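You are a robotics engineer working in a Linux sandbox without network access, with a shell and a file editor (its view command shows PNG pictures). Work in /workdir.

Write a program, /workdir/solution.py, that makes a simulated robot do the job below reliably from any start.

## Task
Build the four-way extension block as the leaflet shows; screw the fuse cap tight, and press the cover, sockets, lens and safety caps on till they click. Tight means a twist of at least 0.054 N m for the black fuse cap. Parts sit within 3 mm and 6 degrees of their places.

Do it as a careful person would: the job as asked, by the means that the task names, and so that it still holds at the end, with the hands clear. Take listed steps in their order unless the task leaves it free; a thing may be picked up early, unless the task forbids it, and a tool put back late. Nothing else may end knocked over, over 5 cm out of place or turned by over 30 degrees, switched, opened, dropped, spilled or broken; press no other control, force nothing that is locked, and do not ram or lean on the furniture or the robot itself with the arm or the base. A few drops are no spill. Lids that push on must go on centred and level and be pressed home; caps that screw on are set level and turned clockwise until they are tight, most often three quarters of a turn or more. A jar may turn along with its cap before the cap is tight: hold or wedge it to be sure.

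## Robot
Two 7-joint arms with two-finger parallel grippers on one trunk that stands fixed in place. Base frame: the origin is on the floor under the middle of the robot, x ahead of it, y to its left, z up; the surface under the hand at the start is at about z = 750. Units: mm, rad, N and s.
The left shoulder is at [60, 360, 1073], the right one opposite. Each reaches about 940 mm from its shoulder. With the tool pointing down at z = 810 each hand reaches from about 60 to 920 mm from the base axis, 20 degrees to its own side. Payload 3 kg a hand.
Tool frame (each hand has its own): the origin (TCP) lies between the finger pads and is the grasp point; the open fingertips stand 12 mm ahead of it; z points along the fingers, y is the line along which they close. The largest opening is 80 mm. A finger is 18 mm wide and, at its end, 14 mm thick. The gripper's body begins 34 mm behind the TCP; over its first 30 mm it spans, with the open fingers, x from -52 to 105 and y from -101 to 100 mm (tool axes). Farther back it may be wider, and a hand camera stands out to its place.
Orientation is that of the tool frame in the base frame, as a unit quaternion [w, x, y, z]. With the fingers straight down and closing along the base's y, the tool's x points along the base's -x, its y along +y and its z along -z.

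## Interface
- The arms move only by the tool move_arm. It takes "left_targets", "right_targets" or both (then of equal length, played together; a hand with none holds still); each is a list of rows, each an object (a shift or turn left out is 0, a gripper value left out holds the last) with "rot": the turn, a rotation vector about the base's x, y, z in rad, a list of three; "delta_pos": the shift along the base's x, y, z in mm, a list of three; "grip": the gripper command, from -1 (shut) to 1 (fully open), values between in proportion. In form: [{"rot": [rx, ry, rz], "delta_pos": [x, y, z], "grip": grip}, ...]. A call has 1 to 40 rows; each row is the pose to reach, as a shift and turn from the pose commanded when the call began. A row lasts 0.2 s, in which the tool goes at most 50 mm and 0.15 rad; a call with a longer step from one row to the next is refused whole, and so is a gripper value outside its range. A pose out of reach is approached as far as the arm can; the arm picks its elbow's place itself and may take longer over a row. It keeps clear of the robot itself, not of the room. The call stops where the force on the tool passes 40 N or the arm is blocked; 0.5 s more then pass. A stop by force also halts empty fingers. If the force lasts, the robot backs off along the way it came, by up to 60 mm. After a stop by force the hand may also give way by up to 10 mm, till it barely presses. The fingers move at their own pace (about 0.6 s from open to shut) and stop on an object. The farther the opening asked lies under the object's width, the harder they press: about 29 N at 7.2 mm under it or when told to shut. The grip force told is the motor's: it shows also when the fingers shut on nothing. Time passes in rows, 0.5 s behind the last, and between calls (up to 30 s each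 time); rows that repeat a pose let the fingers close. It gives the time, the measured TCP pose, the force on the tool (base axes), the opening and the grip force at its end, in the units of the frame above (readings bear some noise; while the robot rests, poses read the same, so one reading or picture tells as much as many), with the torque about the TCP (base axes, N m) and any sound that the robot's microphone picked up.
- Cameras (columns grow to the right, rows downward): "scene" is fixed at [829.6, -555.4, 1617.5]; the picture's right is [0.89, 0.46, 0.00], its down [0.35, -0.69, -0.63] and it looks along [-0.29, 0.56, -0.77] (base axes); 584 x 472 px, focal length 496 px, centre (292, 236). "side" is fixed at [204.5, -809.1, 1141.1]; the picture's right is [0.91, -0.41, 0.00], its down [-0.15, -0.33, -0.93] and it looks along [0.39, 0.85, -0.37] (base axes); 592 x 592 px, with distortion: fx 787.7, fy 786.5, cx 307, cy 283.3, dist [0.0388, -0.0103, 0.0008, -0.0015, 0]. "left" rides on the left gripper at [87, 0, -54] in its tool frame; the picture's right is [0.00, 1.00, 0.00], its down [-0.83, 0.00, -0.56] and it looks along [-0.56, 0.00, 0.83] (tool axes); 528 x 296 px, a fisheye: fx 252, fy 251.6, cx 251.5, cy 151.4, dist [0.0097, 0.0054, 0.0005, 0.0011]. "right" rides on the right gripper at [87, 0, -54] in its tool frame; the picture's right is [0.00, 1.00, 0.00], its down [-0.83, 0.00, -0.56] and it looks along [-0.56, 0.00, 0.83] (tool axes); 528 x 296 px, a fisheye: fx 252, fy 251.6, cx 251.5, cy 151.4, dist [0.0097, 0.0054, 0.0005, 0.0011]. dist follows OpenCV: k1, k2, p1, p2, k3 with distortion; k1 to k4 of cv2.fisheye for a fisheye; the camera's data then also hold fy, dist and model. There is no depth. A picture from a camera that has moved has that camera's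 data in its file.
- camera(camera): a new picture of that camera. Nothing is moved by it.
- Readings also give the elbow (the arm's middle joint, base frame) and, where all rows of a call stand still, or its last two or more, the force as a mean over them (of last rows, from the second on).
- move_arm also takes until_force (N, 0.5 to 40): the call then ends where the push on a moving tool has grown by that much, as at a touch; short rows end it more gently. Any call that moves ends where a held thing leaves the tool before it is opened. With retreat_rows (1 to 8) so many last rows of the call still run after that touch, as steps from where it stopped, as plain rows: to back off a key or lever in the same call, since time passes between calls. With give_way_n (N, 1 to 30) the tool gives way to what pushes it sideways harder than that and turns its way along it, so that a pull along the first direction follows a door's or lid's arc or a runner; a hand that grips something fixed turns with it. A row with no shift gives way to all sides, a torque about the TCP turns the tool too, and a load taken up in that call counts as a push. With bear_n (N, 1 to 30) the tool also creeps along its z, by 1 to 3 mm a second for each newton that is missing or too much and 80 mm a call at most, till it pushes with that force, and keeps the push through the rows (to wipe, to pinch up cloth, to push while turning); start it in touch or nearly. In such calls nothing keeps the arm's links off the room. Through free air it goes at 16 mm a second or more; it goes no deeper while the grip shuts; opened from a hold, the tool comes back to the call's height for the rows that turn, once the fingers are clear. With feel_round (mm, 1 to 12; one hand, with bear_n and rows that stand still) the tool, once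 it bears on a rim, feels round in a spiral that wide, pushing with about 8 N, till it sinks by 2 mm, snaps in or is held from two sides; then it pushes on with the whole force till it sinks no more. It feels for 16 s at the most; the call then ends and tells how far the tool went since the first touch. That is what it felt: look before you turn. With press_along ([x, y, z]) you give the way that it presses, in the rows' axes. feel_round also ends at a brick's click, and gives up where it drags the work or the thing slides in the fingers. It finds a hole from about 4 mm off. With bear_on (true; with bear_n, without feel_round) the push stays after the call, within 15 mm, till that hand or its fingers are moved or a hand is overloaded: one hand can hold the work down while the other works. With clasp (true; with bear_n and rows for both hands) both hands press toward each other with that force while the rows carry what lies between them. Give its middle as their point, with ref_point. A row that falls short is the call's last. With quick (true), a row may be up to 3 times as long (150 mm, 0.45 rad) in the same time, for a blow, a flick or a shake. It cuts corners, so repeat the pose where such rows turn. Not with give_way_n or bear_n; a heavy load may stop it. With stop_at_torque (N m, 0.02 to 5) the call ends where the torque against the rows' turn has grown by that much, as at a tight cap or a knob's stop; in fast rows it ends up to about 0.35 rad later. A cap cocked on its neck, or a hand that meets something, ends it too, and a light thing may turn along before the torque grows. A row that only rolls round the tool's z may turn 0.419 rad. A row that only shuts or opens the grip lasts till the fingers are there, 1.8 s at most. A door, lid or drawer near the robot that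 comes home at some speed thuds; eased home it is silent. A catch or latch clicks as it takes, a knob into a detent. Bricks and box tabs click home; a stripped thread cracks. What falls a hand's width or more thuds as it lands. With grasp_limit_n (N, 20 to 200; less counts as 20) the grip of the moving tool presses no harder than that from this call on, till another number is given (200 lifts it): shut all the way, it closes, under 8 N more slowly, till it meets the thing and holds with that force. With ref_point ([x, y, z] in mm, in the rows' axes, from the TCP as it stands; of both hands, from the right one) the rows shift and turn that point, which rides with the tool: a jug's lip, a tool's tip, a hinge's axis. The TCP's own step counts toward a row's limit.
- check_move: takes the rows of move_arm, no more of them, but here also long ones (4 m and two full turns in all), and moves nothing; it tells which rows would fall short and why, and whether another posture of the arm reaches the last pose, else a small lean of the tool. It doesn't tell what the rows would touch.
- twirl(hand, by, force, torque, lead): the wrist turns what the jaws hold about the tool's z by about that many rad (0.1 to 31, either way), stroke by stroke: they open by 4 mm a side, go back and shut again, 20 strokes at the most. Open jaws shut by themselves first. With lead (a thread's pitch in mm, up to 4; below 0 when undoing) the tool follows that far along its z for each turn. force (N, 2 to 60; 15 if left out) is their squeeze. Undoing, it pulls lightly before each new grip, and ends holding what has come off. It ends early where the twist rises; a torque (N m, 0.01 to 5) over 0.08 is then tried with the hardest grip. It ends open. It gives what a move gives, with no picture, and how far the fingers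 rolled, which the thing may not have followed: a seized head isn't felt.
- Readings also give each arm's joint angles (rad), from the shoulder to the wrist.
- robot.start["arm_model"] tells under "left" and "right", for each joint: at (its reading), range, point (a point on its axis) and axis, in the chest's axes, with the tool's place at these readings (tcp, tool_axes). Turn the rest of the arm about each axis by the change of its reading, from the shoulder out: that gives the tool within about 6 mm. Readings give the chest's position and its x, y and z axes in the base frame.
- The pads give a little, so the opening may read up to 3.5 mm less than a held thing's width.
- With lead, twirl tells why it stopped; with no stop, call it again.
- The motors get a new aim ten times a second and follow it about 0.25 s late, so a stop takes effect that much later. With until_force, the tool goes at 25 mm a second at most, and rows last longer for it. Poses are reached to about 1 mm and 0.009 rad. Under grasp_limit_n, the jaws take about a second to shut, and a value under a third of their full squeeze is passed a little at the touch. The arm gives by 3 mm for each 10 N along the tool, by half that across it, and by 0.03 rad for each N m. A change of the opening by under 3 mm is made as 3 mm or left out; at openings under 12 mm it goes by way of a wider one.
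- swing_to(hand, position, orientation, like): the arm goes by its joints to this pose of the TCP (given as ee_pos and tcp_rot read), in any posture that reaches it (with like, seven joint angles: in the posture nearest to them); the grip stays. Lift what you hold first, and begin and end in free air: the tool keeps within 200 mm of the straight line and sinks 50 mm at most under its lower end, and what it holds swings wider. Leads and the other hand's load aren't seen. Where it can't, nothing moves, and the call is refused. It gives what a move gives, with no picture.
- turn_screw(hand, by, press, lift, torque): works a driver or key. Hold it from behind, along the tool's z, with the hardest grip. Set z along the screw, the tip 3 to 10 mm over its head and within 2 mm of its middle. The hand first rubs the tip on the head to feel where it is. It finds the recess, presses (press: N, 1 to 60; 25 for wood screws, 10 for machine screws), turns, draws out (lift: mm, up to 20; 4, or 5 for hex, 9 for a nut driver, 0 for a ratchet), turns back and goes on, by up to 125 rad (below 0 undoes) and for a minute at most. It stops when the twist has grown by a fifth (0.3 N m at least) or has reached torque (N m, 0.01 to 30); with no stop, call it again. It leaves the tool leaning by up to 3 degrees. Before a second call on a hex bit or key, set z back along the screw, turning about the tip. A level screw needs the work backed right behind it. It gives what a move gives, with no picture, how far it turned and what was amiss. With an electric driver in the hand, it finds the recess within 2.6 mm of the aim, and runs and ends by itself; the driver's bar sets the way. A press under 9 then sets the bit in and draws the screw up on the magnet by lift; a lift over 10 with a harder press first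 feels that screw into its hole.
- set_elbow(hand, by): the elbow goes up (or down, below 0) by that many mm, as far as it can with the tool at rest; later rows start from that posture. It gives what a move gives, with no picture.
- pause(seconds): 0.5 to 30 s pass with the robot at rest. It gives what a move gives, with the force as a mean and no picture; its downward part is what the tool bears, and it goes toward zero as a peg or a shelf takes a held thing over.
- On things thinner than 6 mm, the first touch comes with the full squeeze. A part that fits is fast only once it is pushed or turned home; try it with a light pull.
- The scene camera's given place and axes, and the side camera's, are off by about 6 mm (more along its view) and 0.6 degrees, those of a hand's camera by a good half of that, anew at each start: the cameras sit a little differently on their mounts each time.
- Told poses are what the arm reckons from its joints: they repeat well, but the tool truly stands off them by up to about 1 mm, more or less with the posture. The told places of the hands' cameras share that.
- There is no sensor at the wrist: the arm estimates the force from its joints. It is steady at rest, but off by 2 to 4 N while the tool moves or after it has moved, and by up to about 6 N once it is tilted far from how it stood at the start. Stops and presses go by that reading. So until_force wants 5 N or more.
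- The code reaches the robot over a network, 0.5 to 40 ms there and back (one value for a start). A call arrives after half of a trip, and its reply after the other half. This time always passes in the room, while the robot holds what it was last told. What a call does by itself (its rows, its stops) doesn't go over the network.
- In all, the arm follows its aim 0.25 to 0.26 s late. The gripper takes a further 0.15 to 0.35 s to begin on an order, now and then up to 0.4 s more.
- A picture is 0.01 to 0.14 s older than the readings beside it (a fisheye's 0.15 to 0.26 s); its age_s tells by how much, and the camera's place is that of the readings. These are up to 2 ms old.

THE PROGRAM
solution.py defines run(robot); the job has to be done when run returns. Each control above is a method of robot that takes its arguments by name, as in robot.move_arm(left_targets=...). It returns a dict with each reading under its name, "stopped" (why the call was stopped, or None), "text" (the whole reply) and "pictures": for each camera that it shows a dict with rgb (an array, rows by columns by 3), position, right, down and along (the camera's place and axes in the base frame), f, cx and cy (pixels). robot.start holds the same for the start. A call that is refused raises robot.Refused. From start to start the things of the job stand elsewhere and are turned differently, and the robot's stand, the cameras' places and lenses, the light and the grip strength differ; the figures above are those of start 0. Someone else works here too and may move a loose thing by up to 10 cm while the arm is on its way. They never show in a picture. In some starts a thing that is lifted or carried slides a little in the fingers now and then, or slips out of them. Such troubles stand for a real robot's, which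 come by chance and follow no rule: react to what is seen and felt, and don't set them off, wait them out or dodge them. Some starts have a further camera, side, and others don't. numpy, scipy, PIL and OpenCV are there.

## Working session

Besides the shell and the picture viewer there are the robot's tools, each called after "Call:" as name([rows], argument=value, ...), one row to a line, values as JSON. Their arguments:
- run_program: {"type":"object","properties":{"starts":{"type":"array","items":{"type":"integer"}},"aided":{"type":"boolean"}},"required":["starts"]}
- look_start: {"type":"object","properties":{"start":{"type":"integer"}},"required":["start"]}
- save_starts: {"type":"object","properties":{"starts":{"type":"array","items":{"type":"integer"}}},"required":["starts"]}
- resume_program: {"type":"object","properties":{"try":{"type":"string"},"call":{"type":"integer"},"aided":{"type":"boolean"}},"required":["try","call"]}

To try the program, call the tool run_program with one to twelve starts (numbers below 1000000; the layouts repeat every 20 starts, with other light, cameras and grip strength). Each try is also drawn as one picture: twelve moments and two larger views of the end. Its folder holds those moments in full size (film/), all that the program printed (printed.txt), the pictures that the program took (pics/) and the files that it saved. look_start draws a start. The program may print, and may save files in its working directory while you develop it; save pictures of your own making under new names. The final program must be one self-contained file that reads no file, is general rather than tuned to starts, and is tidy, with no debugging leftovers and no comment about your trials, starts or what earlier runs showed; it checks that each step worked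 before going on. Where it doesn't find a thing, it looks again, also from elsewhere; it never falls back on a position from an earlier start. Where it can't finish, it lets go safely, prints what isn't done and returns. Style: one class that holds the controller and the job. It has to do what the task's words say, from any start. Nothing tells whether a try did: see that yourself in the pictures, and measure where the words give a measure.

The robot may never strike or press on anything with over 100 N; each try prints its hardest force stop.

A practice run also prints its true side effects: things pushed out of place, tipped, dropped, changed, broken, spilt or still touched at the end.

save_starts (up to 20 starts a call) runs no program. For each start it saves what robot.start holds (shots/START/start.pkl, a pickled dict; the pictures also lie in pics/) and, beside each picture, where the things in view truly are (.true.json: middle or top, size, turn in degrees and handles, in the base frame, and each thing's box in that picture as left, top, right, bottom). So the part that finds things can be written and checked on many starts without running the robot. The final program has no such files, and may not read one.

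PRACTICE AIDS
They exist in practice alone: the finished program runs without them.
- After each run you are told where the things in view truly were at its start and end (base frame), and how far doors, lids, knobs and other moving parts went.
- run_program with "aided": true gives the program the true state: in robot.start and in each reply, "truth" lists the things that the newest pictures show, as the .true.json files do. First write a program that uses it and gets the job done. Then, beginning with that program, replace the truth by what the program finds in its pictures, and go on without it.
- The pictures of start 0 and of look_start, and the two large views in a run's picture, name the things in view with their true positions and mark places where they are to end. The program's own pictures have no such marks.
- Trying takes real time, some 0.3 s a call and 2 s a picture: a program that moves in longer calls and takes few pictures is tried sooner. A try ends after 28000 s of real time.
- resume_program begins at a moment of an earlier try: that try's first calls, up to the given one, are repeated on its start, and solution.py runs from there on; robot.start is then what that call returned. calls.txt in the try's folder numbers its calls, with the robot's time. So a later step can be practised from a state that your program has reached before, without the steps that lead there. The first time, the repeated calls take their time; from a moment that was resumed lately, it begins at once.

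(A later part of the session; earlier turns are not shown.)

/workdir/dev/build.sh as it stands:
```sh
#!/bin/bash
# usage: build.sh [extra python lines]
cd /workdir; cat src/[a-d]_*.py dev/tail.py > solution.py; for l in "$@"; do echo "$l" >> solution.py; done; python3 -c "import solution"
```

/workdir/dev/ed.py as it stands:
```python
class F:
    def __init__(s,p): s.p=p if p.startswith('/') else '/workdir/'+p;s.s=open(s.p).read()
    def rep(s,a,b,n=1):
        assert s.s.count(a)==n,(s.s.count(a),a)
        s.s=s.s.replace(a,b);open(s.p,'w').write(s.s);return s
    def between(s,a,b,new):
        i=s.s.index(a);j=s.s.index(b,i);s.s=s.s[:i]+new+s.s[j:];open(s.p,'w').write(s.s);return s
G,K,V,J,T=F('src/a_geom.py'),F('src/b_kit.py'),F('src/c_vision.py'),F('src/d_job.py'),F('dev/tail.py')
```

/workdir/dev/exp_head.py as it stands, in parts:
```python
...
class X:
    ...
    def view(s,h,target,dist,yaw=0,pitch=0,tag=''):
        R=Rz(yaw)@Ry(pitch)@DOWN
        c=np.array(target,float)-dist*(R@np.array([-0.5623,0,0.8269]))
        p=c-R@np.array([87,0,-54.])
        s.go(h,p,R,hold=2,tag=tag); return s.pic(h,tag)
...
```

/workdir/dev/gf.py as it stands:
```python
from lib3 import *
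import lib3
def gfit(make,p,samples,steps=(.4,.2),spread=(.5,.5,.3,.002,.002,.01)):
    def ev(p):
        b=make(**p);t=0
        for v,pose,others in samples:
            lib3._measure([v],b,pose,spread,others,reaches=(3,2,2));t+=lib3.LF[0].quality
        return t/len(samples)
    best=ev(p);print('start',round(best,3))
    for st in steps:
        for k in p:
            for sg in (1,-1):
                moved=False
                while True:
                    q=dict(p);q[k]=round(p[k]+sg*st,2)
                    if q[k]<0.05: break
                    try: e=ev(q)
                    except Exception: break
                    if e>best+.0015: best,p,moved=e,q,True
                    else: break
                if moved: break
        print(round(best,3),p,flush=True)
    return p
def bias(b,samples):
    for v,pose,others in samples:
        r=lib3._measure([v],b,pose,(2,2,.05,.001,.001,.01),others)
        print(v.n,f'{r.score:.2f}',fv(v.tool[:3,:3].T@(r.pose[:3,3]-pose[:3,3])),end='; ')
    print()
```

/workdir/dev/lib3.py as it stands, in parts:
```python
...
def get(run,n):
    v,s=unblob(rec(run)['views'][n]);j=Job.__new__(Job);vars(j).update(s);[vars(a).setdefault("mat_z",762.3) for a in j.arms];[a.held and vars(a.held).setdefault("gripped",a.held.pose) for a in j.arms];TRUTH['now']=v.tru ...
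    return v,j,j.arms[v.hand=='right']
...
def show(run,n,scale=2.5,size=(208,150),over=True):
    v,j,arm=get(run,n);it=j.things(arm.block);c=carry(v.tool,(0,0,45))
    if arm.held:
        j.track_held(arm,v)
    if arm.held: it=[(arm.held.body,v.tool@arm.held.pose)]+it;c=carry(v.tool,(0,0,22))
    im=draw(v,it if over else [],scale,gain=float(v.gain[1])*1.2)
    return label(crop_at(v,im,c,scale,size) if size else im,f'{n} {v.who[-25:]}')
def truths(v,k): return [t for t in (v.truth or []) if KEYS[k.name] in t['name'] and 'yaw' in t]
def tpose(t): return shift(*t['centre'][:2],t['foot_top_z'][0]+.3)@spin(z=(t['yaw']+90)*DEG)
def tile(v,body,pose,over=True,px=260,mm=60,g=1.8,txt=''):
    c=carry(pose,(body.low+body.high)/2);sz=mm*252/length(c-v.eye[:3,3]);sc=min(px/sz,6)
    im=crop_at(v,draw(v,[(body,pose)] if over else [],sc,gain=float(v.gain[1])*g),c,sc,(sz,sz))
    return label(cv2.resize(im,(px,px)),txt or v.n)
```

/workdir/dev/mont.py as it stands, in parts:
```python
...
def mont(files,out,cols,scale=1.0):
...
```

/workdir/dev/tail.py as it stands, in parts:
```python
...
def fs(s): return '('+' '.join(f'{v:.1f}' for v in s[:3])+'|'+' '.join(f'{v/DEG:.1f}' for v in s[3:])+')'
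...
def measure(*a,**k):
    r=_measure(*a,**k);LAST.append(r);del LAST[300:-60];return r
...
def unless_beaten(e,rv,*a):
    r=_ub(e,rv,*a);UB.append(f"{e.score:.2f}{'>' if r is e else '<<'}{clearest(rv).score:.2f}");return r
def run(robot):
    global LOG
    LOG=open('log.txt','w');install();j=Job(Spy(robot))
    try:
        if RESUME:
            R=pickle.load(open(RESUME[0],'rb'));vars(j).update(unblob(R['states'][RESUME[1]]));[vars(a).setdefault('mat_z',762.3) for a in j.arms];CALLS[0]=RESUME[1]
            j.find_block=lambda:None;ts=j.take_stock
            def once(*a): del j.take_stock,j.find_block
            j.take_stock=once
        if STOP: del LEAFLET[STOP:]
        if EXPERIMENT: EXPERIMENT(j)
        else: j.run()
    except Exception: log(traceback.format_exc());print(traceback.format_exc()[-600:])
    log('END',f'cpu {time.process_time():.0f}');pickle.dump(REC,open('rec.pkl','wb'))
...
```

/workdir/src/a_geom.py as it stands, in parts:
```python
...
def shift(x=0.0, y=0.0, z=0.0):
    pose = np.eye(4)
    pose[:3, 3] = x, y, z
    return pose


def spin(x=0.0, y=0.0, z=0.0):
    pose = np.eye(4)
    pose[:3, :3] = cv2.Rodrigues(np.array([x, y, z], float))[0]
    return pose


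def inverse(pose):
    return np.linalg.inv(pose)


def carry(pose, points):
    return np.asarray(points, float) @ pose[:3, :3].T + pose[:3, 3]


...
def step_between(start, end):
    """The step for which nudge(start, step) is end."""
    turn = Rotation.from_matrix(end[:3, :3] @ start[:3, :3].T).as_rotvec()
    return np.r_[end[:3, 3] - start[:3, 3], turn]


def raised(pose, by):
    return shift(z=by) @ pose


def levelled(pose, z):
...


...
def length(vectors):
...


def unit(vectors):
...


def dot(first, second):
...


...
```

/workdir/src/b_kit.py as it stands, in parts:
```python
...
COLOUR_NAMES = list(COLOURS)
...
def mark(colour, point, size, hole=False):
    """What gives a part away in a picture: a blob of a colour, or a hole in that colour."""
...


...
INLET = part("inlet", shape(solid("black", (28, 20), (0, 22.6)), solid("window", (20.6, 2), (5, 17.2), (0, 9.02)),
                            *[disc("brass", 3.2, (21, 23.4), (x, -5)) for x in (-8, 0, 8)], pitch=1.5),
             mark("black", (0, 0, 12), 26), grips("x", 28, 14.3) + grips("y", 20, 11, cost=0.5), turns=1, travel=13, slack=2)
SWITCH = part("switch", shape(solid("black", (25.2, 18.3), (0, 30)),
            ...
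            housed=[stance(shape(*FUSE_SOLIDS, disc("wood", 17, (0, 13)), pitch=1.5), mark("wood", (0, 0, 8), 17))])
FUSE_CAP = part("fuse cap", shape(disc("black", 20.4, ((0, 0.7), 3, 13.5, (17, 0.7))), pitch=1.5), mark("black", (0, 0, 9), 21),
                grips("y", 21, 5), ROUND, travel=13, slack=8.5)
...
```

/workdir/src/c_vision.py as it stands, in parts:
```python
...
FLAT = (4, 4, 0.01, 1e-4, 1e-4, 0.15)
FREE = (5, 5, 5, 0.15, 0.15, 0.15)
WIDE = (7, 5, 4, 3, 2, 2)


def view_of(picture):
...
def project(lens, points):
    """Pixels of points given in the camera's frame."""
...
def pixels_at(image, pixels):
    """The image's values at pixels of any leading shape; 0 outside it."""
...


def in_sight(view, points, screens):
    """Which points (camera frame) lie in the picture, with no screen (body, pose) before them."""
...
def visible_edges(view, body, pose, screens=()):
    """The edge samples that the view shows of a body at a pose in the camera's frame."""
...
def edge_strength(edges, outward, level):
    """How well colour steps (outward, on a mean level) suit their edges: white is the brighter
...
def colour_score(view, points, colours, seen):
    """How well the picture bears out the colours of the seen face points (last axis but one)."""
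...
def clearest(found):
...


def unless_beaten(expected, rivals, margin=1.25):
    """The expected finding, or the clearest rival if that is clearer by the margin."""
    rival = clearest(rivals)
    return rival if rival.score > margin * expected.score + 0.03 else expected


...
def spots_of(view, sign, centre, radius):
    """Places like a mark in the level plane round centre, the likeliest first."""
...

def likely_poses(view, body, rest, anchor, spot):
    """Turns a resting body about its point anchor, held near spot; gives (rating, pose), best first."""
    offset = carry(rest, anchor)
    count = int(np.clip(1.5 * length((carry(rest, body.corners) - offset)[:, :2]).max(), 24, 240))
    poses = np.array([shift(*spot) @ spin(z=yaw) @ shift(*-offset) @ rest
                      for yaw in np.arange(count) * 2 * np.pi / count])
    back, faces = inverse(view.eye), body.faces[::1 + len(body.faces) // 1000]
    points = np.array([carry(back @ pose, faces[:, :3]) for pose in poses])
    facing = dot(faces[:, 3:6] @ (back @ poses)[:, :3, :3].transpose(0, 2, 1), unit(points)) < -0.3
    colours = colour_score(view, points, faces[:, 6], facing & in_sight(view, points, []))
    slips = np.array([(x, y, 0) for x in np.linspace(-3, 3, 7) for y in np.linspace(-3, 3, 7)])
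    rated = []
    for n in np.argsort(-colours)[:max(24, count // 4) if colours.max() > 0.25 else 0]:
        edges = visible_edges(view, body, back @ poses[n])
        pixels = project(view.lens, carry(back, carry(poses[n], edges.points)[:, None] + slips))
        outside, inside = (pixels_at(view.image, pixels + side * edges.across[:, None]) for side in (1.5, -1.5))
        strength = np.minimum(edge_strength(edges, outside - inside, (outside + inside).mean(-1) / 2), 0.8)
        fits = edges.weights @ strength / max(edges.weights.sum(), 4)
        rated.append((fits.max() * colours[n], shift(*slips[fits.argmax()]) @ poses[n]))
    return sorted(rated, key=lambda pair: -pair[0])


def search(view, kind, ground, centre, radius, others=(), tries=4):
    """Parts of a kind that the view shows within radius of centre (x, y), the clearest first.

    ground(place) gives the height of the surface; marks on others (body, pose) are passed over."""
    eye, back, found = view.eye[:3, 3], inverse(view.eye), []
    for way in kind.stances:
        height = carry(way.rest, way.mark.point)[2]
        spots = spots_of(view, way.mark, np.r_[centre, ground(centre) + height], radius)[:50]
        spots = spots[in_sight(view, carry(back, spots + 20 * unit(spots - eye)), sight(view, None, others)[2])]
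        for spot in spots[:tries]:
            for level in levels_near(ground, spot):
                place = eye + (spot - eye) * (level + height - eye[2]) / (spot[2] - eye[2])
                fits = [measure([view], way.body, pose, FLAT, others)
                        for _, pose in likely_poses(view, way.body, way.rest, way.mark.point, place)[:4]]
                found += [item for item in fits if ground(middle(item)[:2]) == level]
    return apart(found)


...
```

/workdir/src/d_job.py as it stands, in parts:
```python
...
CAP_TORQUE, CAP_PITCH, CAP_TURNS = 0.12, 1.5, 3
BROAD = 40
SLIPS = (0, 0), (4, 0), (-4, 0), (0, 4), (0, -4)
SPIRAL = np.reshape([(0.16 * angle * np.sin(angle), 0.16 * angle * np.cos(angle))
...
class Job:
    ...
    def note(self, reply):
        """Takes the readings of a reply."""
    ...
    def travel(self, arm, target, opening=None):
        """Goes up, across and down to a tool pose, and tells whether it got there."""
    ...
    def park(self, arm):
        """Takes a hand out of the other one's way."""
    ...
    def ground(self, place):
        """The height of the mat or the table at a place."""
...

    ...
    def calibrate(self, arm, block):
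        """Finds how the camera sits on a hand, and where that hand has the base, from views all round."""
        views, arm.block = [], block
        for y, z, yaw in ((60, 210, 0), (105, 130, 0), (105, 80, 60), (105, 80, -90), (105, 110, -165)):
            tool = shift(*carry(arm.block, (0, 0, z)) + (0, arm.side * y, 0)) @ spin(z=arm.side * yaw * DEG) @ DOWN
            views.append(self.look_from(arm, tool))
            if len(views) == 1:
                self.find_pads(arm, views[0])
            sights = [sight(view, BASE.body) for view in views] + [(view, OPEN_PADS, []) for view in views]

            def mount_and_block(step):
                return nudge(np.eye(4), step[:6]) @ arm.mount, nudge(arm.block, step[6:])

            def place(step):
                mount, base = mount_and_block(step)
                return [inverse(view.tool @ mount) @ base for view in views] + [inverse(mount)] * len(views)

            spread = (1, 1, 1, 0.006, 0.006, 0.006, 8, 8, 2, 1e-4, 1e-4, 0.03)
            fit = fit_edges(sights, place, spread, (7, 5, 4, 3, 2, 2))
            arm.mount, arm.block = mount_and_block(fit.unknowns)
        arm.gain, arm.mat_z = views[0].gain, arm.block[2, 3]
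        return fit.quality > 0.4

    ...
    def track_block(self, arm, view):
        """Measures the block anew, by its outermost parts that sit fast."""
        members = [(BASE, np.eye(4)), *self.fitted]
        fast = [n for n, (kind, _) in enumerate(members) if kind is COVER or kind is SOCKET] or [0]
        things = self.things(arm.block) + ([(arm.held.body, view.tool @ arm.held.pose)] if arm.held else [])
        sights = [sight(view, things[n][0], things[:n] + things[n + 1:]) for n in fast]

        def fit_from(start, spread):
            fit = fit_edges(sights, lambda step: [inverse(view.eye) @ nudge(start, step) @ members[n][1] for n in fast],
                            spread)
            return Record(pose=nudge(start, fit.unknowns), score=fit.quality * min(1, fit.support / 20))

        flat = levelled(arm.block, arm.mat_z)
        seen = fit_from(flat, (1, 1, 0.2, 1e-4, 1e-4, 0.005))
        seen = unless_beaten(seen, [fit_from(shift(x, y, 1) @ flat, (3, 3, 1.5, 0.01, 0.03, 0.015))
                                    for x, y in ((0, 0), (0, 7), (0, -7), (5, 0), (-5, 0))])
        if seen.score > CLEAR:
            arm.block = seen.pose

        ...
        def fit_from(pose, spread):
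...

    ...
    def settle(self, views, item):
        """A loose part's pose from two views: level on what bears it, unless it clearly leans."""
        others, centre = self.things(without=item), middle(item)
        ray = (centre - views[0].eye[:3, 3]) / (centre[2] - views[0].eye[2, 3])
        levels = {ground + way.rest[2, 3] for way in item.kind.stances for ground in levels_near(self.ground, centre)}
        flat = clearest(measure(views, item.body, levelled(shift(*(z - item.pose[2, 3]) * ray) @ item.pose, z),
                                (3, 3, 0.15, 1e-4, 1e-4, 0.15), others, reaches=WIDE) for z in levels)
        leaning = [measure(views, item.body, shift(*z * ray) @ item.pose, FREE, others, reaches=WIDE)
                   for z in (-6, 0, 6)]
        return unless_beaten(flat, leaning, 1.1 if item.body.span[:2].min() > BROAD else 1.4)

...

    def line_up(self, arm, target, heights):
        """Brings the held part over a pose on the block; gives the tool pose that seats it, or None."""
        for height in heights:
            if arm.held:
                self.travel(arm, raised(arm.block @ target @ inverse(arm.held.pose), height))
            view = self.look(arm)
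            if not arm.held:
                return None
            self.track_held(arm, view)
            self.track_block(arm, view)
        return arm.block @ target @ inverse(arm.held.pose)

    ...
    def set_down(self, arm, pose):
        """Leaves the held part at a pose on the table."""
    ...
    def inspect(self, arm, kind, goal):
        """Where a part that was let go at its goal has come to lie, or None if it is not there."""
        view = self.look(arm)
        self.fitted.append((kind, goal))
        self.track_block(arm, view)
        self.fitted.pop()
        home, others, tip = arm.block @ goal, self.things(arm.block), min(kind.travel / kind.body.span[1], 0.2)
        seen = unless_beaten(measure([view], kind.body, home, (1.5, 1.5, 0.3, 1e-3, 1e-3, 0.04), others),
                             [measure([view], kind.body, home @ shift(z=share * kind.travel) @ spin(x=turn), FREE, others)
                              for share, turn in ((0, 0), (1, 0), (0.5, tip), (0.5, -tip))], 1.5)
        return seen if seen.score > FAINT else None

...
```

```bash
cd /workdir/dev && python3 - <<'E'
from ed import *
V.between('''def likely_poses(''','''def search(''','''def likely_poses(view, way, spot):
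    """Turns a part in a stance about its mark, held near spot; gives the poses, the likeliest first."""
    body, offset = way.body, carry(way.rest, way.mark.point)
    count = int(np.clip(2 * length((carry(way.rest, body.corners) - offset)[:, :2]).max(), 36, 240))
    yaws = np.arange(count) * 2 * np.pi / count if not body.round or abs(way.rest[2, 2]) < 0.99 else [0]
    poses = np.array([shift(*spot) @ spin(z=yaw) @ shift(*-offset) @ way.rest for yaw in yaws])
    back, faces = inverse(view.eye), body.faces[::1 + len(body.faces) // 1000]
    points = np.array([carry(back @ pose, faces[:, :3]) for pose in poses])
    seen = dot(faces[:, 3:6] @ (back @ poses)[:, :3, :3].transpose(0, 2, 1), unit(points)) < -0.3
    seen &= in_sight(view, points, [])
    colours = colour_score(view, points, faces[:, 6], seen)
    ticks = np.linspace(-1, 1, 7 if way.mark.size < 20 else 11) * max(3, way.mark.size / 3.5)
    slips = np.array([(x, y, 0) for x in ticks for y in ticks])
    rated = []
    for n in np.argsort(-colours)[:max(36, count // 4) if colours.max() > 0.25 else 0]:
        edges = visible_edges(view, body, back @ poses[n])
        pixels = project(view.lens, carry(back, carry(poses[n], edges.points)[:, None] + slips))
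        outside, inside = (pixels_at(view.image, pixels + side * edges.across[:, None]) for side in (1.5, -1.5))
        strength = np.minimum(edge_strength(edges, outside - inside, (outside + inside).mean(-1) / 2), 0.8)
        fits = edges.weights @ strength / max(edges.weights.sum(), 4)
        best = np.argsort(-fits)[:5]
        fits = fits[best] * colour_score(view, points[n] + slips[best, None] @ view.eye[:3, :3], faces[:, 6], seen[n])
        rated.append((fits.max(), shift(*slips[best[fits.argmax()]]) @ poses[n]))
    return [pose for _, pose in sorted(rated, key=lambda pair: -pair[0])]


''')
V.rep('''                fits = [measure([view], way.body, pose, FLAT, others)
                        for _, pose in likely_poses(view, way.body, way.rest, way.mark.point, place)[:4]]''','''                fits = [measure([view], way.body, pose, FLAT, others) for pose in likely_poses(view, way, place)[:4]]''')
E
export OMP_NUM_THREADS=1; python3 bench.py survey > ../tmp/a.txt & python3 bench.py first; wait; cat ../tmp/a.txt
```

```text
inlet 52 69 29!(44:67 6,91,t0) 30!(44:99 6,91,t0) 45:67NONE 18!(45:99 7,57,t0) 17!(45:131 7,56,t0) 45:163NONE 15!(45:195 12,50,t0) 16!(45:201 11,52,t0) 66 69 63 56 57 63 29!(51:89 3,1,t90) 31!(51:95 3,177,t90) 30!(51:191 4,90,t90) 28!(51:197 3,82,t90) 29!(51:203 3,91,t90) 63 67 10s
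switch 58 63 46 53 53 57 45 54 54 54 55 50 56 3s
brown rail 47 47!(43:126 8,1,t0) 44 45 45 5s
green rail 48 53 51 52 46!(49:294 12,2,t3) 51 5s
blue rail 50 56 50 51 53 5s
cover 79 69 64 62 71 13s
fuse 46 50 45 52 52 1s
fuse cap 61 65 66 54 60 68 65 67 0s
lens 64 57 58!(48:371 7,0,t0) 43 55 58 59 1s
socket 66 65 67 34!(40:536 6,2,t13) 56 68 65 62 49 66 55 54 71 65 63 65 67 66 68 65 57 17s
safety cap 57 62!(40:585 4,1,t0) 48 58!(43:467 3,1,t0) 37 53 52 57 59 57 5s
40 co77 sw72 gr66!(7,0) bl65 br51 sa66 sa58 so85 so66 so56!(7,1) so56 le68!(8,0) in48 fu66 fu52  26s
41 co81 sw57 gr69 bl68 br47 sa67 sa66 so65 so65 so57 so56 le57!(8,0) in54 fu65 fu57  29s
43 co81 sw61 gr68 bl65 br64!(6,0) sa71 sa59!(1,14) so61 so59 so53 so48 le59!(7,0) in47 fu64 fu53  29s
44 co76 sw62 gr69!(6,0) bl66 br47 sa68 sa67 so61 so54 so51 so47!(5,6) le57!(7,0) in27!(7,4) fu67 fu51  33s
45 co82 sw58 gr57 bl70 br49!(8,0) sa68 sa67 so81 so66 so64 so63 le71!(8,0) in67 fu69 fu52  29s
47 co75 sw69 gr67!(7,0) bl63 br53 sa65 sa56 so73 so63 so59 so56 le56!(7,0) in63 fu66 fu56  28s
48 co62 sw57 gr66!(6,0) bl65 br43!(8,0) sa70 sa49 so61 so57 so51 so49 le49!(7,0) in58 fu51 fu47  29s
49 co86 sw65 gr69!(6,0) bl67 br54 sa69 sa52 so70 so67 so60 so56 le65!(8,0) in52 fu70 fu54  32s
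50 co78 sw71 gr68!(7,0) bl68 br57 sa66!(5,3) sa53 so78 so68 so55 so52!(7,3) le47 in48!(1,179) fu69 fu59  31s
51 co81 sw60 gr68 bl65 br44 sa67 sa60 so64 so63 so59 so57 le50!(8,0) in65 fu70 fu52  36s
54 co83 sw61 gr68 bl67!(7,0) br43!(7,0) sa68 sa65 so68 so63 so58 so50 le59!(8,0) in73 fu65 fu51  35s
56 co83 sw70 gr69 bl64 br48 sa70 sa64 so82 so69 so63 so62 le62!(9,0) in66 fu73 fu48  33s
```

```bash
cd /workdir/dev && cat > t1.py <<'E'
from samp import *
ims=[]
for r,n in (('44',67),('45',67),('45',99),('45',195)):
    v,j,arm=get('010_start'+r,n);t=truths(v,INLET)[0];p=tpose(t)
    m=measure([v],INLET.body,p,FLAT,[]);q=lib3.LF[0].quality
    sp=spots_of(v,INLET.stances[0].mark,np.r_[p[:2,3],p[2,3]+12],27)
    print(r,n,t,f'{m.score:.2f} q{q:.2f}',sp-p[:3,3],j.ground(p[:2,3]),j.block[:3,3])
    ims+=[tile(v,INLET.body,p,False,px=300,mm=70),tile(v,INLET.body,m.pose,px=300,mm=70)]
mont(ims,'/workdir/tmp/m.png',4)
E
export OMP_NUM_THREADS=1; time python3 t1.py
```

```text
44 67 {'name': 'black mains inlet', 'centre': [754.0, 469.0, 773.0], 'size': [20.0, 28.0, 23.0], 'yaw': -111.0, 'tilt': 0, 'foot_top_z': [762.0, 785.0]} 0.60 q0.77 [[-1. 12. 12.]] 762.6539279382102 [580.4  50.1 762.7]
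45 67 {'name': 'black mains inlet', 'centre': [618.0, 422.0, 773.0], 'size': [20.0, 28.0, 23.0], 'yaw': 129.0, 'tilt': 0, 'foot_top_z': [762.0, 785.0]} 0.55 q0.65 [[-1. 12. 12.]] 762.4619937986376 [580.1  -0.4 762.5]
45 99 {'name': 'black mains inlet', 'centre': [618.0, 422.0, 773.0], 'size': [20.0, 28.0, 23.0], 'yaw': 129.0, 'tilt': 0, 'foot_top_z': [762.0, 785.0]} 0.49 q0.57 [[ 5.5 12.  12. ]] 762.4619937986376 [580.1  -0.4 762.5]
45 195 {'name': 'black mains inlet', 'centre': [618.0, 422.0, 773.0], 'size': [20.0, 28.0, 23.0], 'yaw': 129.0, 'tilt': 0, 'foot_top_z': [762.0, 785.0]} 0.61 q0.70 [[ 5.5 12.  12. ]] 762.4619937986376 [580.1  -0.4 762.5]
real	0m1.601s
user	0m1.380s
sys	0m0.149s
```

View /workdir/tmp/m.png

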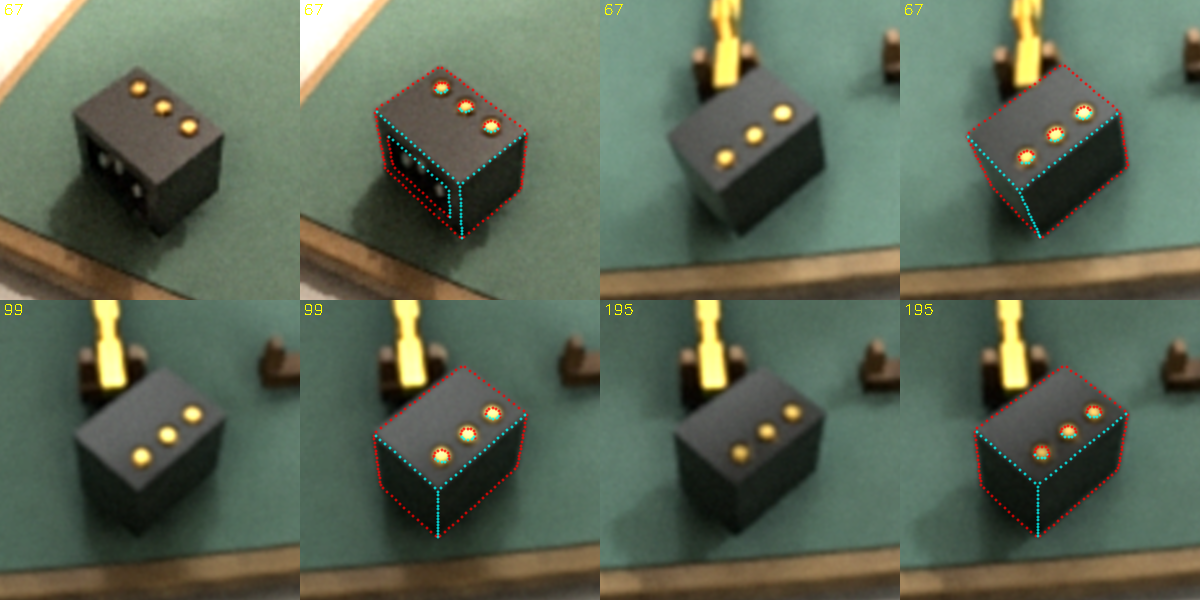

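```bash
cd /workdir/dev && python3 - <<'E'
from ed import *
V.rep("ticks = np.linspace(-1, 1, 7 if way.mark.size < 20 else 11) * max(3, way.mark.size / 3.5)","ticks = np.linspace(-3, 3, 7) if way.mark.size < 20 else np.linspace(-12, 12, 17)")
E
export OMP_NUM_THREADS=1; python3 bench.py survey > ../tmp/a.txt & python3 bench.py first inlet fuse_cap safety_cap; wait; cat ../tmp/a.txt
```

```text
inlet 52 69 60 39!(44:99 2,6,t0) 23!(45:67 8,0,t0) 49 34 55 61 60 66 69 63 56 57 63 30!(51:89 3,1,t90) 31!(51:95 3,177,t90) 30!(51:191 4,90,t90) 29!(51:197 3,82,t90) 29!(51:203 3,91,t90) 63 67 17s
fuse cap 61 65 66 54 59 68 65 67 1s
safety cap 57 62!(40:585 4,1,t0) 48 58!(43:467 3,1,t0) 37 53 52 57 59 57 9s
40 co77 sw72 gr66!(7,0) bl65 br51 sa66 sa58 so85 so66 so56!(7,1) so56 le68!(8,0) in48 fu66 fu52  29s
41 co81 sw57 gr69 bl68 br47!(9,1) sa67 sa66 so65 so65 so57 so56 le56!(8,0) in65 fu65 fu57  33s
43 co81 sw61 gr68 bl65 br64!(6,0) sa71 sa59!(1,14) so61 so59 so53 so48 le60!(7,0) in48 fu64 fu53  34s
44 co76 sw62 gr69!(6,0) bl66 br45!(8,0) sa68 sa67 so61 so54 so51 so47!(5,6) le57!(7,0) in64 fu67 fu51  34s
45 co82 sw58 gr56 bl70 br49!(8,0) sa67 sa67 so81 so66 so64 so63 le71!(8,0) in67 fu69 fu52  32s
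47 co75 sw69 gr67!(7,0) bl63 br53 sa65 sa56!(3,8) so73 so63 so59 so56 le53!(7,0) in63 fu66 fu56  32s
48 co62 sw57 gr66!(6,0) bl65 br43!(8,0) sa70 sa50 so61 so57 so51 so49 le50!(7,0) in58 fu51 fu47  33s
49 co86 sw65 gr69!(6,0) bl67 br54 sa69 sa52 so70 so67 so60 so56 le63!(8,0) in52 fu70 fu54  33s
50 co78 sw71 gr69!(7,0) bl68 br57 sa65!(5,4) sa53 so78 so68 so55 so52!(7,3) le48!(8,0) in48!(1,179) fu69 fu59  32s
51 co81 sw61 gr68 bl66 br44 sa67 sa60 so64 so63 so59 so57 le50!(8,0) in65 fu70 fu52  33s
54 co83 sw61 gr68 bl67!(7,0) br43!(7,0) sa69 sa65 so68 so63 so58 so50 le59!(8,0) in73 fu65 fu51  33s
56 co83 sw70 gr69 bl64 br48 sa69 sa64 so82 so69 so63 so62 le41!(10,0) in66 fu73 fu48  34s
```

```bash
cd /workdir/dev && python3 - <<'E'
from ed import *
V.rep("(outside + inside).mean(-1) / 2), 0.8)","(outside + inside).mean(-1) / 2), 0.35)")
E
export OMP_NUM_THREADS=1; python3 bench.py survey > ../tmp/a.txt & python3 bench.py first; wait; cat ../tmp/a.txt
```

```text
inlet 52 69 60 39!(44:99 2,6,t0) 55 49 34 21!(45:163 8,1,t0) 61 60 66 69 63 56 57 63 30!(51:89 3,1,t90) 31!(51:95 3,177,t90) 30!(51:191 3,87,t90) 29!(51:197 3,82,t90) 29!(51:203 3,91,t90) 63 67 16s
switch 58 63 46 53 53 57 46 54 54 54 55 50 56 3s
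brown rail 47 46!(43:126 8,1,t0) 44 45 45 5s
green rail 48 45 51 52 46!(49:294 12,2,t3) 51 5s
blue rail 50 56 50 51 53 5s
cover 79 69 64 62 71 12s
fuse 22 50 45 52 52 1s
fuse cap 61 65 66 54 59 68 65 67 1s
lens 64 57 58!(48:371 7,0,t0) 43 55 58 59 1s
socket 66 65 67 35!(40:536 6,3,t13) 56 68 65 62 49 66 55 54 71 65 63 65 67 66 68 65 57 17s
safety cap 57 62!(40:585 4,1,t0) 48 58!(43:467 3,1,t0) 37 53 52 57 59 57 8s
40 co77 sw72 gr66!(7,0) bl66 br51 sa66 sa58 so85 so66 so56 so55!(7,4) le68!(8,0) in48 fu66 fu52  30s
41 co81 sw58 gr69 bl68 br47!(9,1) sa67 sa66 so65 so65 so57 so56 le58!(8,0) in65 fu65 fu57  31s
43 co81 sw61 gr68 bl64 br64!(6,0) sa71 sa59!(1,14) so61 so59 so53 so47 le59!(7,0) in48 fu64 fu53  32s
44 co76 sw62 gr69!(6,0) bl66 br45!(9,1) sa68 sa67 so61 so54 so51 so47!(6,8) le57!(7,0) in64 fu67 fu51  33s
45 co82 sw58 gr56 bl70 br49!(8,0) sa68 sa67 so81 so66 so64 so63 le71!(8,0) in67 fu69 fu52  30s
47 co74 sw69 gr67!(7,0) bl63 br53 sa65 sa56!(3,8) so73 so63 so59 so56 le53!(7,0) in63 fu66 fu56  32s
48 co62 sw57 gr67!(6,0) bl65 br43!(8,0) sa70 sa50 so61 so57 so51 so49 le35!(5,0) in58 fu51 fu47  31s
49 co86 sw65 gr69!(6,0) bl68 br54 sa69 sa52 so70 so67 so60 so56 le63!(8,0) in52 fu70 fu54  30s
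50 co78 sw71 gr68!(7,0) bl68 br57 sa65!(5,4) sa53 so78 so68 so55 so52!(7,3) le48!(8,0) in48!(1,179) fu69 fu59  38s
51 co81 sw61 gr68 bl66 br44 sa67 sa60 so64 so63 so59 so57 le49!(8,0) in65 fu70 fu52  52s
54 co83 sw61 gr68 bl67!(7,0) br42!(7,0) sa69 sa65 so68 so63 so58 so50 le59!(8,0) in73 fu64 fu51  49s
56 co83 sw70 gr69 bl64 br48 sa70 sa64 so82 so69 so63 so62 le63!(9,0) in66 fu73 fu48  50s
```

```bash
cd /workdir/dev && cat > t1.py <<'E'
from samp import *
for r,n in (('44',99),('45',131),('45',163)):
    v,j,arm=get('010_start'+r,n);t=truths(v,INLET)[0];p=tpose(t)
    m=measure([v],INLET.body,p,FLAT,[]);q=lib3.LF[0].quality
    sp=spots_of(v,INLET.stances[0].mark,np.r_[p[:2,3]+3,p[2,3]+12],27)
    print(r,n,f'{m.score:.2f} q{q:.2f}',sp-p[:3,3],(INLET.body.faces[:,6]==COLOUR_NAMES.index('brass')).sum(),len(INLET.body.faces))
    for ps in likely_poses(v,INLET.stances[0],sp[0])[:7]:
        a=measure([v],INLET.body,ps,FLAT,[]);b=measure([v],INLET.body,ps,FLAT,[],reaches=WIDE)
        print('  ',fs(step_between(m.pose,ps)),f'{a.score:.2f}',fs(step_between(m.pose,a.pose)),f'{b.score:.2f}')
E
export OMP_NUM_THREADS=1; time python3 t1.py
```

```text
44 99 0.58 q0.74 [[-4.5 15.  12. ]] 5 367
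   (-0.1 2.6 0.0|0.0 0.0 1.1) 0.36 (0.8 2.0 0.0|0.0 0.0 -0.1) 0.58
   (1.4 2.6 0.0|0.0 0.0 -8.9) 0.31 (0.9 2.4 0.0|-0.0 0.0 -1.7) 0.55
   (-0.1 2.6 0.0|0.0 0.0 11.1) 0.26 (-0.9 2.7 0.0|0.0 0.0 13.4) 0.58
   (-1.6 4.1 0.0|0.0 0.0 -88.9) 0.29 (-2.2 5.2 0.0|0.0 0.0 -90.4) 0.29
   (1.4 2.6 0.0|0.0 0.0 -18.9) 0.21 (1.4 2.4 -0.0|0.0 0.0 -16.3) 0.24
   (-3.1 5.6 0.0|-0.0 0.0 91.1) 0.23 (-2.3 5.2 0.0|-0.0 0.0 89.7) 0.23
   (-1.6 2.6 0.0|0.0 0.0 21.1) 0.25 (-1.6 3.5 0.0|0.0 0.0 18.7) 0.25
45 131 0.48 q0.57 [[ 8.5 15.  12. ]] 5 367
   (0.7 6.0 -0.0|-0.0 0.0 -59.1) 0.17 (0.1 6.8 -0.0|-0.0 -0.0 -56.4) 0.16
   (0.7 4.5 -0.0|-0.0 0.0 -69.1) 0.15 (1.1 4.2 -0.0|-0.0 -0.0 -67.9) 0.15
   (-0.8 12.0 -0.0|-0.0 0.0 -169.1) 0.10 (-0.6 11.7 -0.0|-0.0 0.0 -167.9) 0.09
   (5.2 4.5 -0.0|-0.0 -0.0 0.9) 0.19 (6.0 4.8 -0.0|-0.0 0.0 -0.7) 0.19
   (-0.8 3.0 -0.0|-0.0 -0.0 10.9) 0.29 (-0.2 1.3 0.0|-0.0 -0.0 5.9) 0.48
   (2.2 15.0 -0.0|0.0 -0.0 140.9) 0.16 (2.1 15.0 0.0|-0.0 -0.0 142.9) 0.16
   (5.2 4.5 -0.0|-0.0 -0.0 -9.1) 0.19 (6.0 4.8 -0.0|-0.0 0.0 -0.8) 0.12
45 163 0.55 q0.63 [[ 8.5 15.  12. ]] 5 367
   (5.2 3.2 0.0|0.0 0.0 -9.1) 0.20 (6.1 4.9 0.0|0.0 0.0 -0.8) 0.20
   (5.2 4.7 0.0|0.0 0.0 0.9) 0.20 (6.1 4.9 0.0|0.0 -0.0 -0.6) 0.20
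   (0.7 4.7 0.0|0.0 -0.0 -69.1) 0.13 (1.2 5.0 -0.0|0.0 -0.0 -67.0) 0.13
   (0.7 4.7 0.0|0.0 -0.0 -59.1) 0.12 (-0.1 4.5 0.0|0.0 -0.0 -60.0) 0.12
   (0.7 4.7 0.0|0.0 -0.0 -79.1) 0.14 (-0.1 5.1 0.0|0.0 -0.0 -82.0) 0.14
   (5.2 3.2 0.0|0.0 0.0 -19.1) 0.12 (4.7 4.1 0.0|0.0 -0.0 -23.4) 0.12
   (-0.8 3.2 0.0|0.0 0.0 10.9) 0.55 (-0.0 0.0 0.0|-0.0 0.0 0.1) 0.55
real	0m3.346s
user	0m3.142s
sys	0m0.136s
```

```bash
cd /workdir/dev && python3 - <<'E'
from ed import *
K.rep('mark("black", (0, 0, 12), 26)','mark("black", (0, 0, 3), 26)')
K.rep('mark("black", (0, 0, 9), 21)','mark("black", (0, 0, 6), 21)')
E
export OMP_NUM_THREADS=1; python3 bench.py survey > ../tmp/a.txt & python3 bench.py first inlet fuse_cap fuse; wait; cat ../tmp/a.txt | sed 's/ co.* le/ le/'
```

```text
inlet 52 69 60 58 55 49 48 55 61 60 66 70 63 56 57 63 29!(51:89 3,1,t90) 30!(51:95 3,180,t90) 30!(51:191 4,90,t90) 28!(51:197 3,84,t90) 28!(51:203 4,90,t90) 63 67 22s
fuse 22 50 45 52 52 1s
fuse cap 61 65 66 54 59 68 65 67 1s
40 le68!(8,0) in48 fu66 fu52  38s
41 le58!(8,0) in65 fu65 fu57  48s
43 le59!(7,0) in48 fu64 fu53  40s
44 le57!(7,0) in64 fu67 fu51  48s
45 le71!(8,0) in67 fu69 fu52  30s
47 le53!(7,0) in63 fu66 fu56  31s
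48 le35!(5,0) in58 fu51 fu47  31s
49 le63!(8,0) in53 fu70 fu54  30s
50 le48!(8,0) in48!(1,179) fu69 fu59  32s
51 le49!(8,0) in65 fu70 fu52  34s
54 le59!(8,0) in73 fu64 fu51  32s
56 le63!(9,0) in66 fu73 fu48  34s
```

```bash
cd /workdir/dev && python3 - <<'E'
from ed import *
V.rep("ticks = np.linspace(-3, 3, 7) if way.mark.size < 20 else np.linspace(-12, 12, 17)","ticks = np.linspace(-3, 3, 7) if body.span.max() > BROAD else np.linspace(-0.45, 0.45, 17) * way.mark.size")
V.rep("WIDE = (7, 5, 4, 3, 2, 2)\n","WIDE = (7, 5, 4, 3, 2, 2)\nBROAD = 40\n")
J.rep("BROAD = 40\n","")
J.rep("arm.gain, arm.mat_z = views[0].gain, arm.block[2, 3]","arm.gain, arm.home = views[0].gain, arm.block")
J.rep('''        flat = levelled(arm.block, arm.mat_z)
        seen = fit_from(flat, (1, 1, 0.2, 1e-4, 1e-4, 0.005))
''','''        flat = levelled(arm.block, arm.home[2, 3])
        seen = clearest(fit_from(start, (1, 1, 0.2, 1e-4, 1e-4, 0.005)) for start in (flat, arm.home))
''')
J.rep('''        flat = clearest(measure(views, item.body, levelled(shift(*(z - item.pose[2, 3]) * ray) @ item.pose, z),
                                (3, 3, 0.15, 1e-4, 1e-4, 0.15), others, reaches=WIDE) for z in levels)
''','''        poses = [levelled(shift(*(z - item.pose[2, 3]) * ray) @ item.pose, z) @ spin(z=turn)
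                 for z in levels for turn in (0, np.pi)]
        flat = clearest(measure(views, item.body, pose, (3, 3, 0.15, 1e-4, 1e-4, 0.15), others, reaches=WIDE)
                        for pose in poses)
''')
J.rep('''            if arm.held:
                self.travel(arm, raised(arm.block @ target @ inverse(arm.held.pose), height))
''','''            if arm.held:
                self.bring(arm, raised(arm.block @ target @ inverse(arm.held.pose), height))
''')
J.rep('''    def line_up(self''','''    def bring(self, arm, tool):
        """Carries the held part to a tool pose; an arm that is hindered starts afresh from its rest."""
        for _ in range(2):
            if self.travel(arm, tool) or not arm.held:
                return
            self.park(arm)
        raise RuntimeError(f"the {arm.name} arm is blocked")

    def line_up(self''')
J.rep('''        seen = unless_beaten(measure([view], kind.body, home, (1.5, 1.5, 0.3, 1e-3, 1e-3, 0.04), others),
                             [measure([view], kind.body, home @ shift(z=share * kind.travel) @ spin(x=turn), FREE, others)
                              for share, turn in ((0, 0), (1, 0), (0.5, tip), (0.5, -tip))], 1.5)
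''','''        seen = measure([view], kind.body, home, (1.5, 1.5, 0.3, 1e-3, 1e-3, 0.04), others)
        rivals = [measure([view], kind.body, home @ shift(z=share * kind.travel) @ spin(x=turn), FREE, others)
                  for share, turn in ((0, 0), (1, 0), (0.5, tip), (0.5, -tip))]
        seen = unless_beaten(seen, [rival for rival in rivals if rival.pose[2, 3] > home[2, 3] - 2], 1.5)
''')
V.rep("    rival = clearest(rivals)\n","    rival = clearest([expected, *rivals])\n")
J.rep('''            if arm.held:
                self.set_down(arm, arm.held.way.source)
            self.park(arm)
''','''            with contextlib.suppress(RuntimeError, self.robot.Refused):
                if arm.held:
                    self.set_down(arm, arm.held.way.source)
                self.park(arm)
''')
T.rep("[vars(a).setdefault('mat_z',762.3) for a in j.arms];","[vars(a).setdefault('home',a.block) for a in j.arms];j.note(robot.start);")
T.rep("{clearest(rv).score:.2f}","{clearest(rv).score if rv else 0:.2f}")
F('dev/lib3.py').rep('vars(a).setdefault("mat_z",762.3)','vars(a).setdefault("home",a.block)')
E
export OMP_NUM_THREADS=1; python3 bench.py survey > ../tmp/a.txt & python3 bench.py first inlet fuse_cap fuse lens switch safety_cap; wait; cat ../tmp/a.txt; cd ..; dev/build.sh
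```

```text
inlet 52 69 60 58 55 49 48 55 61 60 66 70 63 56 57 63 29!(51:89 3,1,t90) 30!(51:95 3,180,t90) 30!(51:191 4,89,t90) 29!(51:197 3,82,t90) 29!(51:203 3,91,t90) 63 67 16s
switch 58 63 46 52 54 57 45 53 54 54 55 50 56 7s
fuse 46 50 45 52 52 1s
fuse cap 61 65 66 54 59 68 65 67 1s
lens 64 57 57!(48:371 7,0,t0) 43 55 58 60 1s
safety cap 57 62!(40:585 4,1,t0) 48 58!(43:467 3,1,t0) 37 53 53 57 59 57 9s
40 co77 sw72 gr66!(7,0) bl66 br51 sa66 sa58 so85 so66 so56 so55!(7,4) le68!(8,0) in48 fu66 fu52  32s
41 co81 sw58 gr69 bl68 br47!(9,1) sa67 sa66 so65 so65 so57 so56 le33 in65 fu65 fu57  39s
43 co81 sw61 gr68 bl64 br64!(6,0) sa71 sa59!(1,14) so61 so59 so53 so47 le60!(7,0) in48 fu64 fu53  39s
44 co76 sw62 gr69!(6,0) bl66 br45!(9,1) sa68 sa67 so61 so54 so51 so47!(6,8) le57!(7,0) in64 fu67 fu51  42s
45 co82 sw58 gr56 bl70 br49!(8,0) sa68 sa66 so81 so66 so64 so63 le71!(8,0) in67 fu69 fu52  37s
47 co74 sw69 gr67!(7,0) bl63 br53 sa65 sa57!(3,8) so73 so63 so59 so56 le54!(7,0) in63 fu66 fu56  39s
48 co62 sw57 gr67!(6,0) bl65 br43!(8,0) sa70 sa50 so61 so57 so51 so49 le35!(5,0) in58 fu51 fu47  37s
49 co86 sw65 gr69!(6,0) bl68 br54 sa69 sa52 so70 so67 so60 so56 le65!(8,0) in52 fu70 fu54  37s
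50 co78 sw71 gr68!(7,0) bl68 br57 sa65!(5,3) sa53 so78 so68 so55 so52!(7,3) le47!(8,0) in48!(1,179) fu69 fu59  39s
51 co81 sw61 gr68 bl66 br44 sa67 sa60 so64 so63 so59 so57 le49!(8,0) in65 fu70 fu52  41s
54 co83 sw61 gr68 bl67!(7,0) br42!(7,0) sa69 sa65 so68 so63 so58 so50 le58!(8,0) in73 fu65 fu51  39s
56 co83 sw70 gr69 bl64 br48 sa70 sa64 so82 so69 so63 so62 le41!(10,0) in66 fu73 fu48  37s
```

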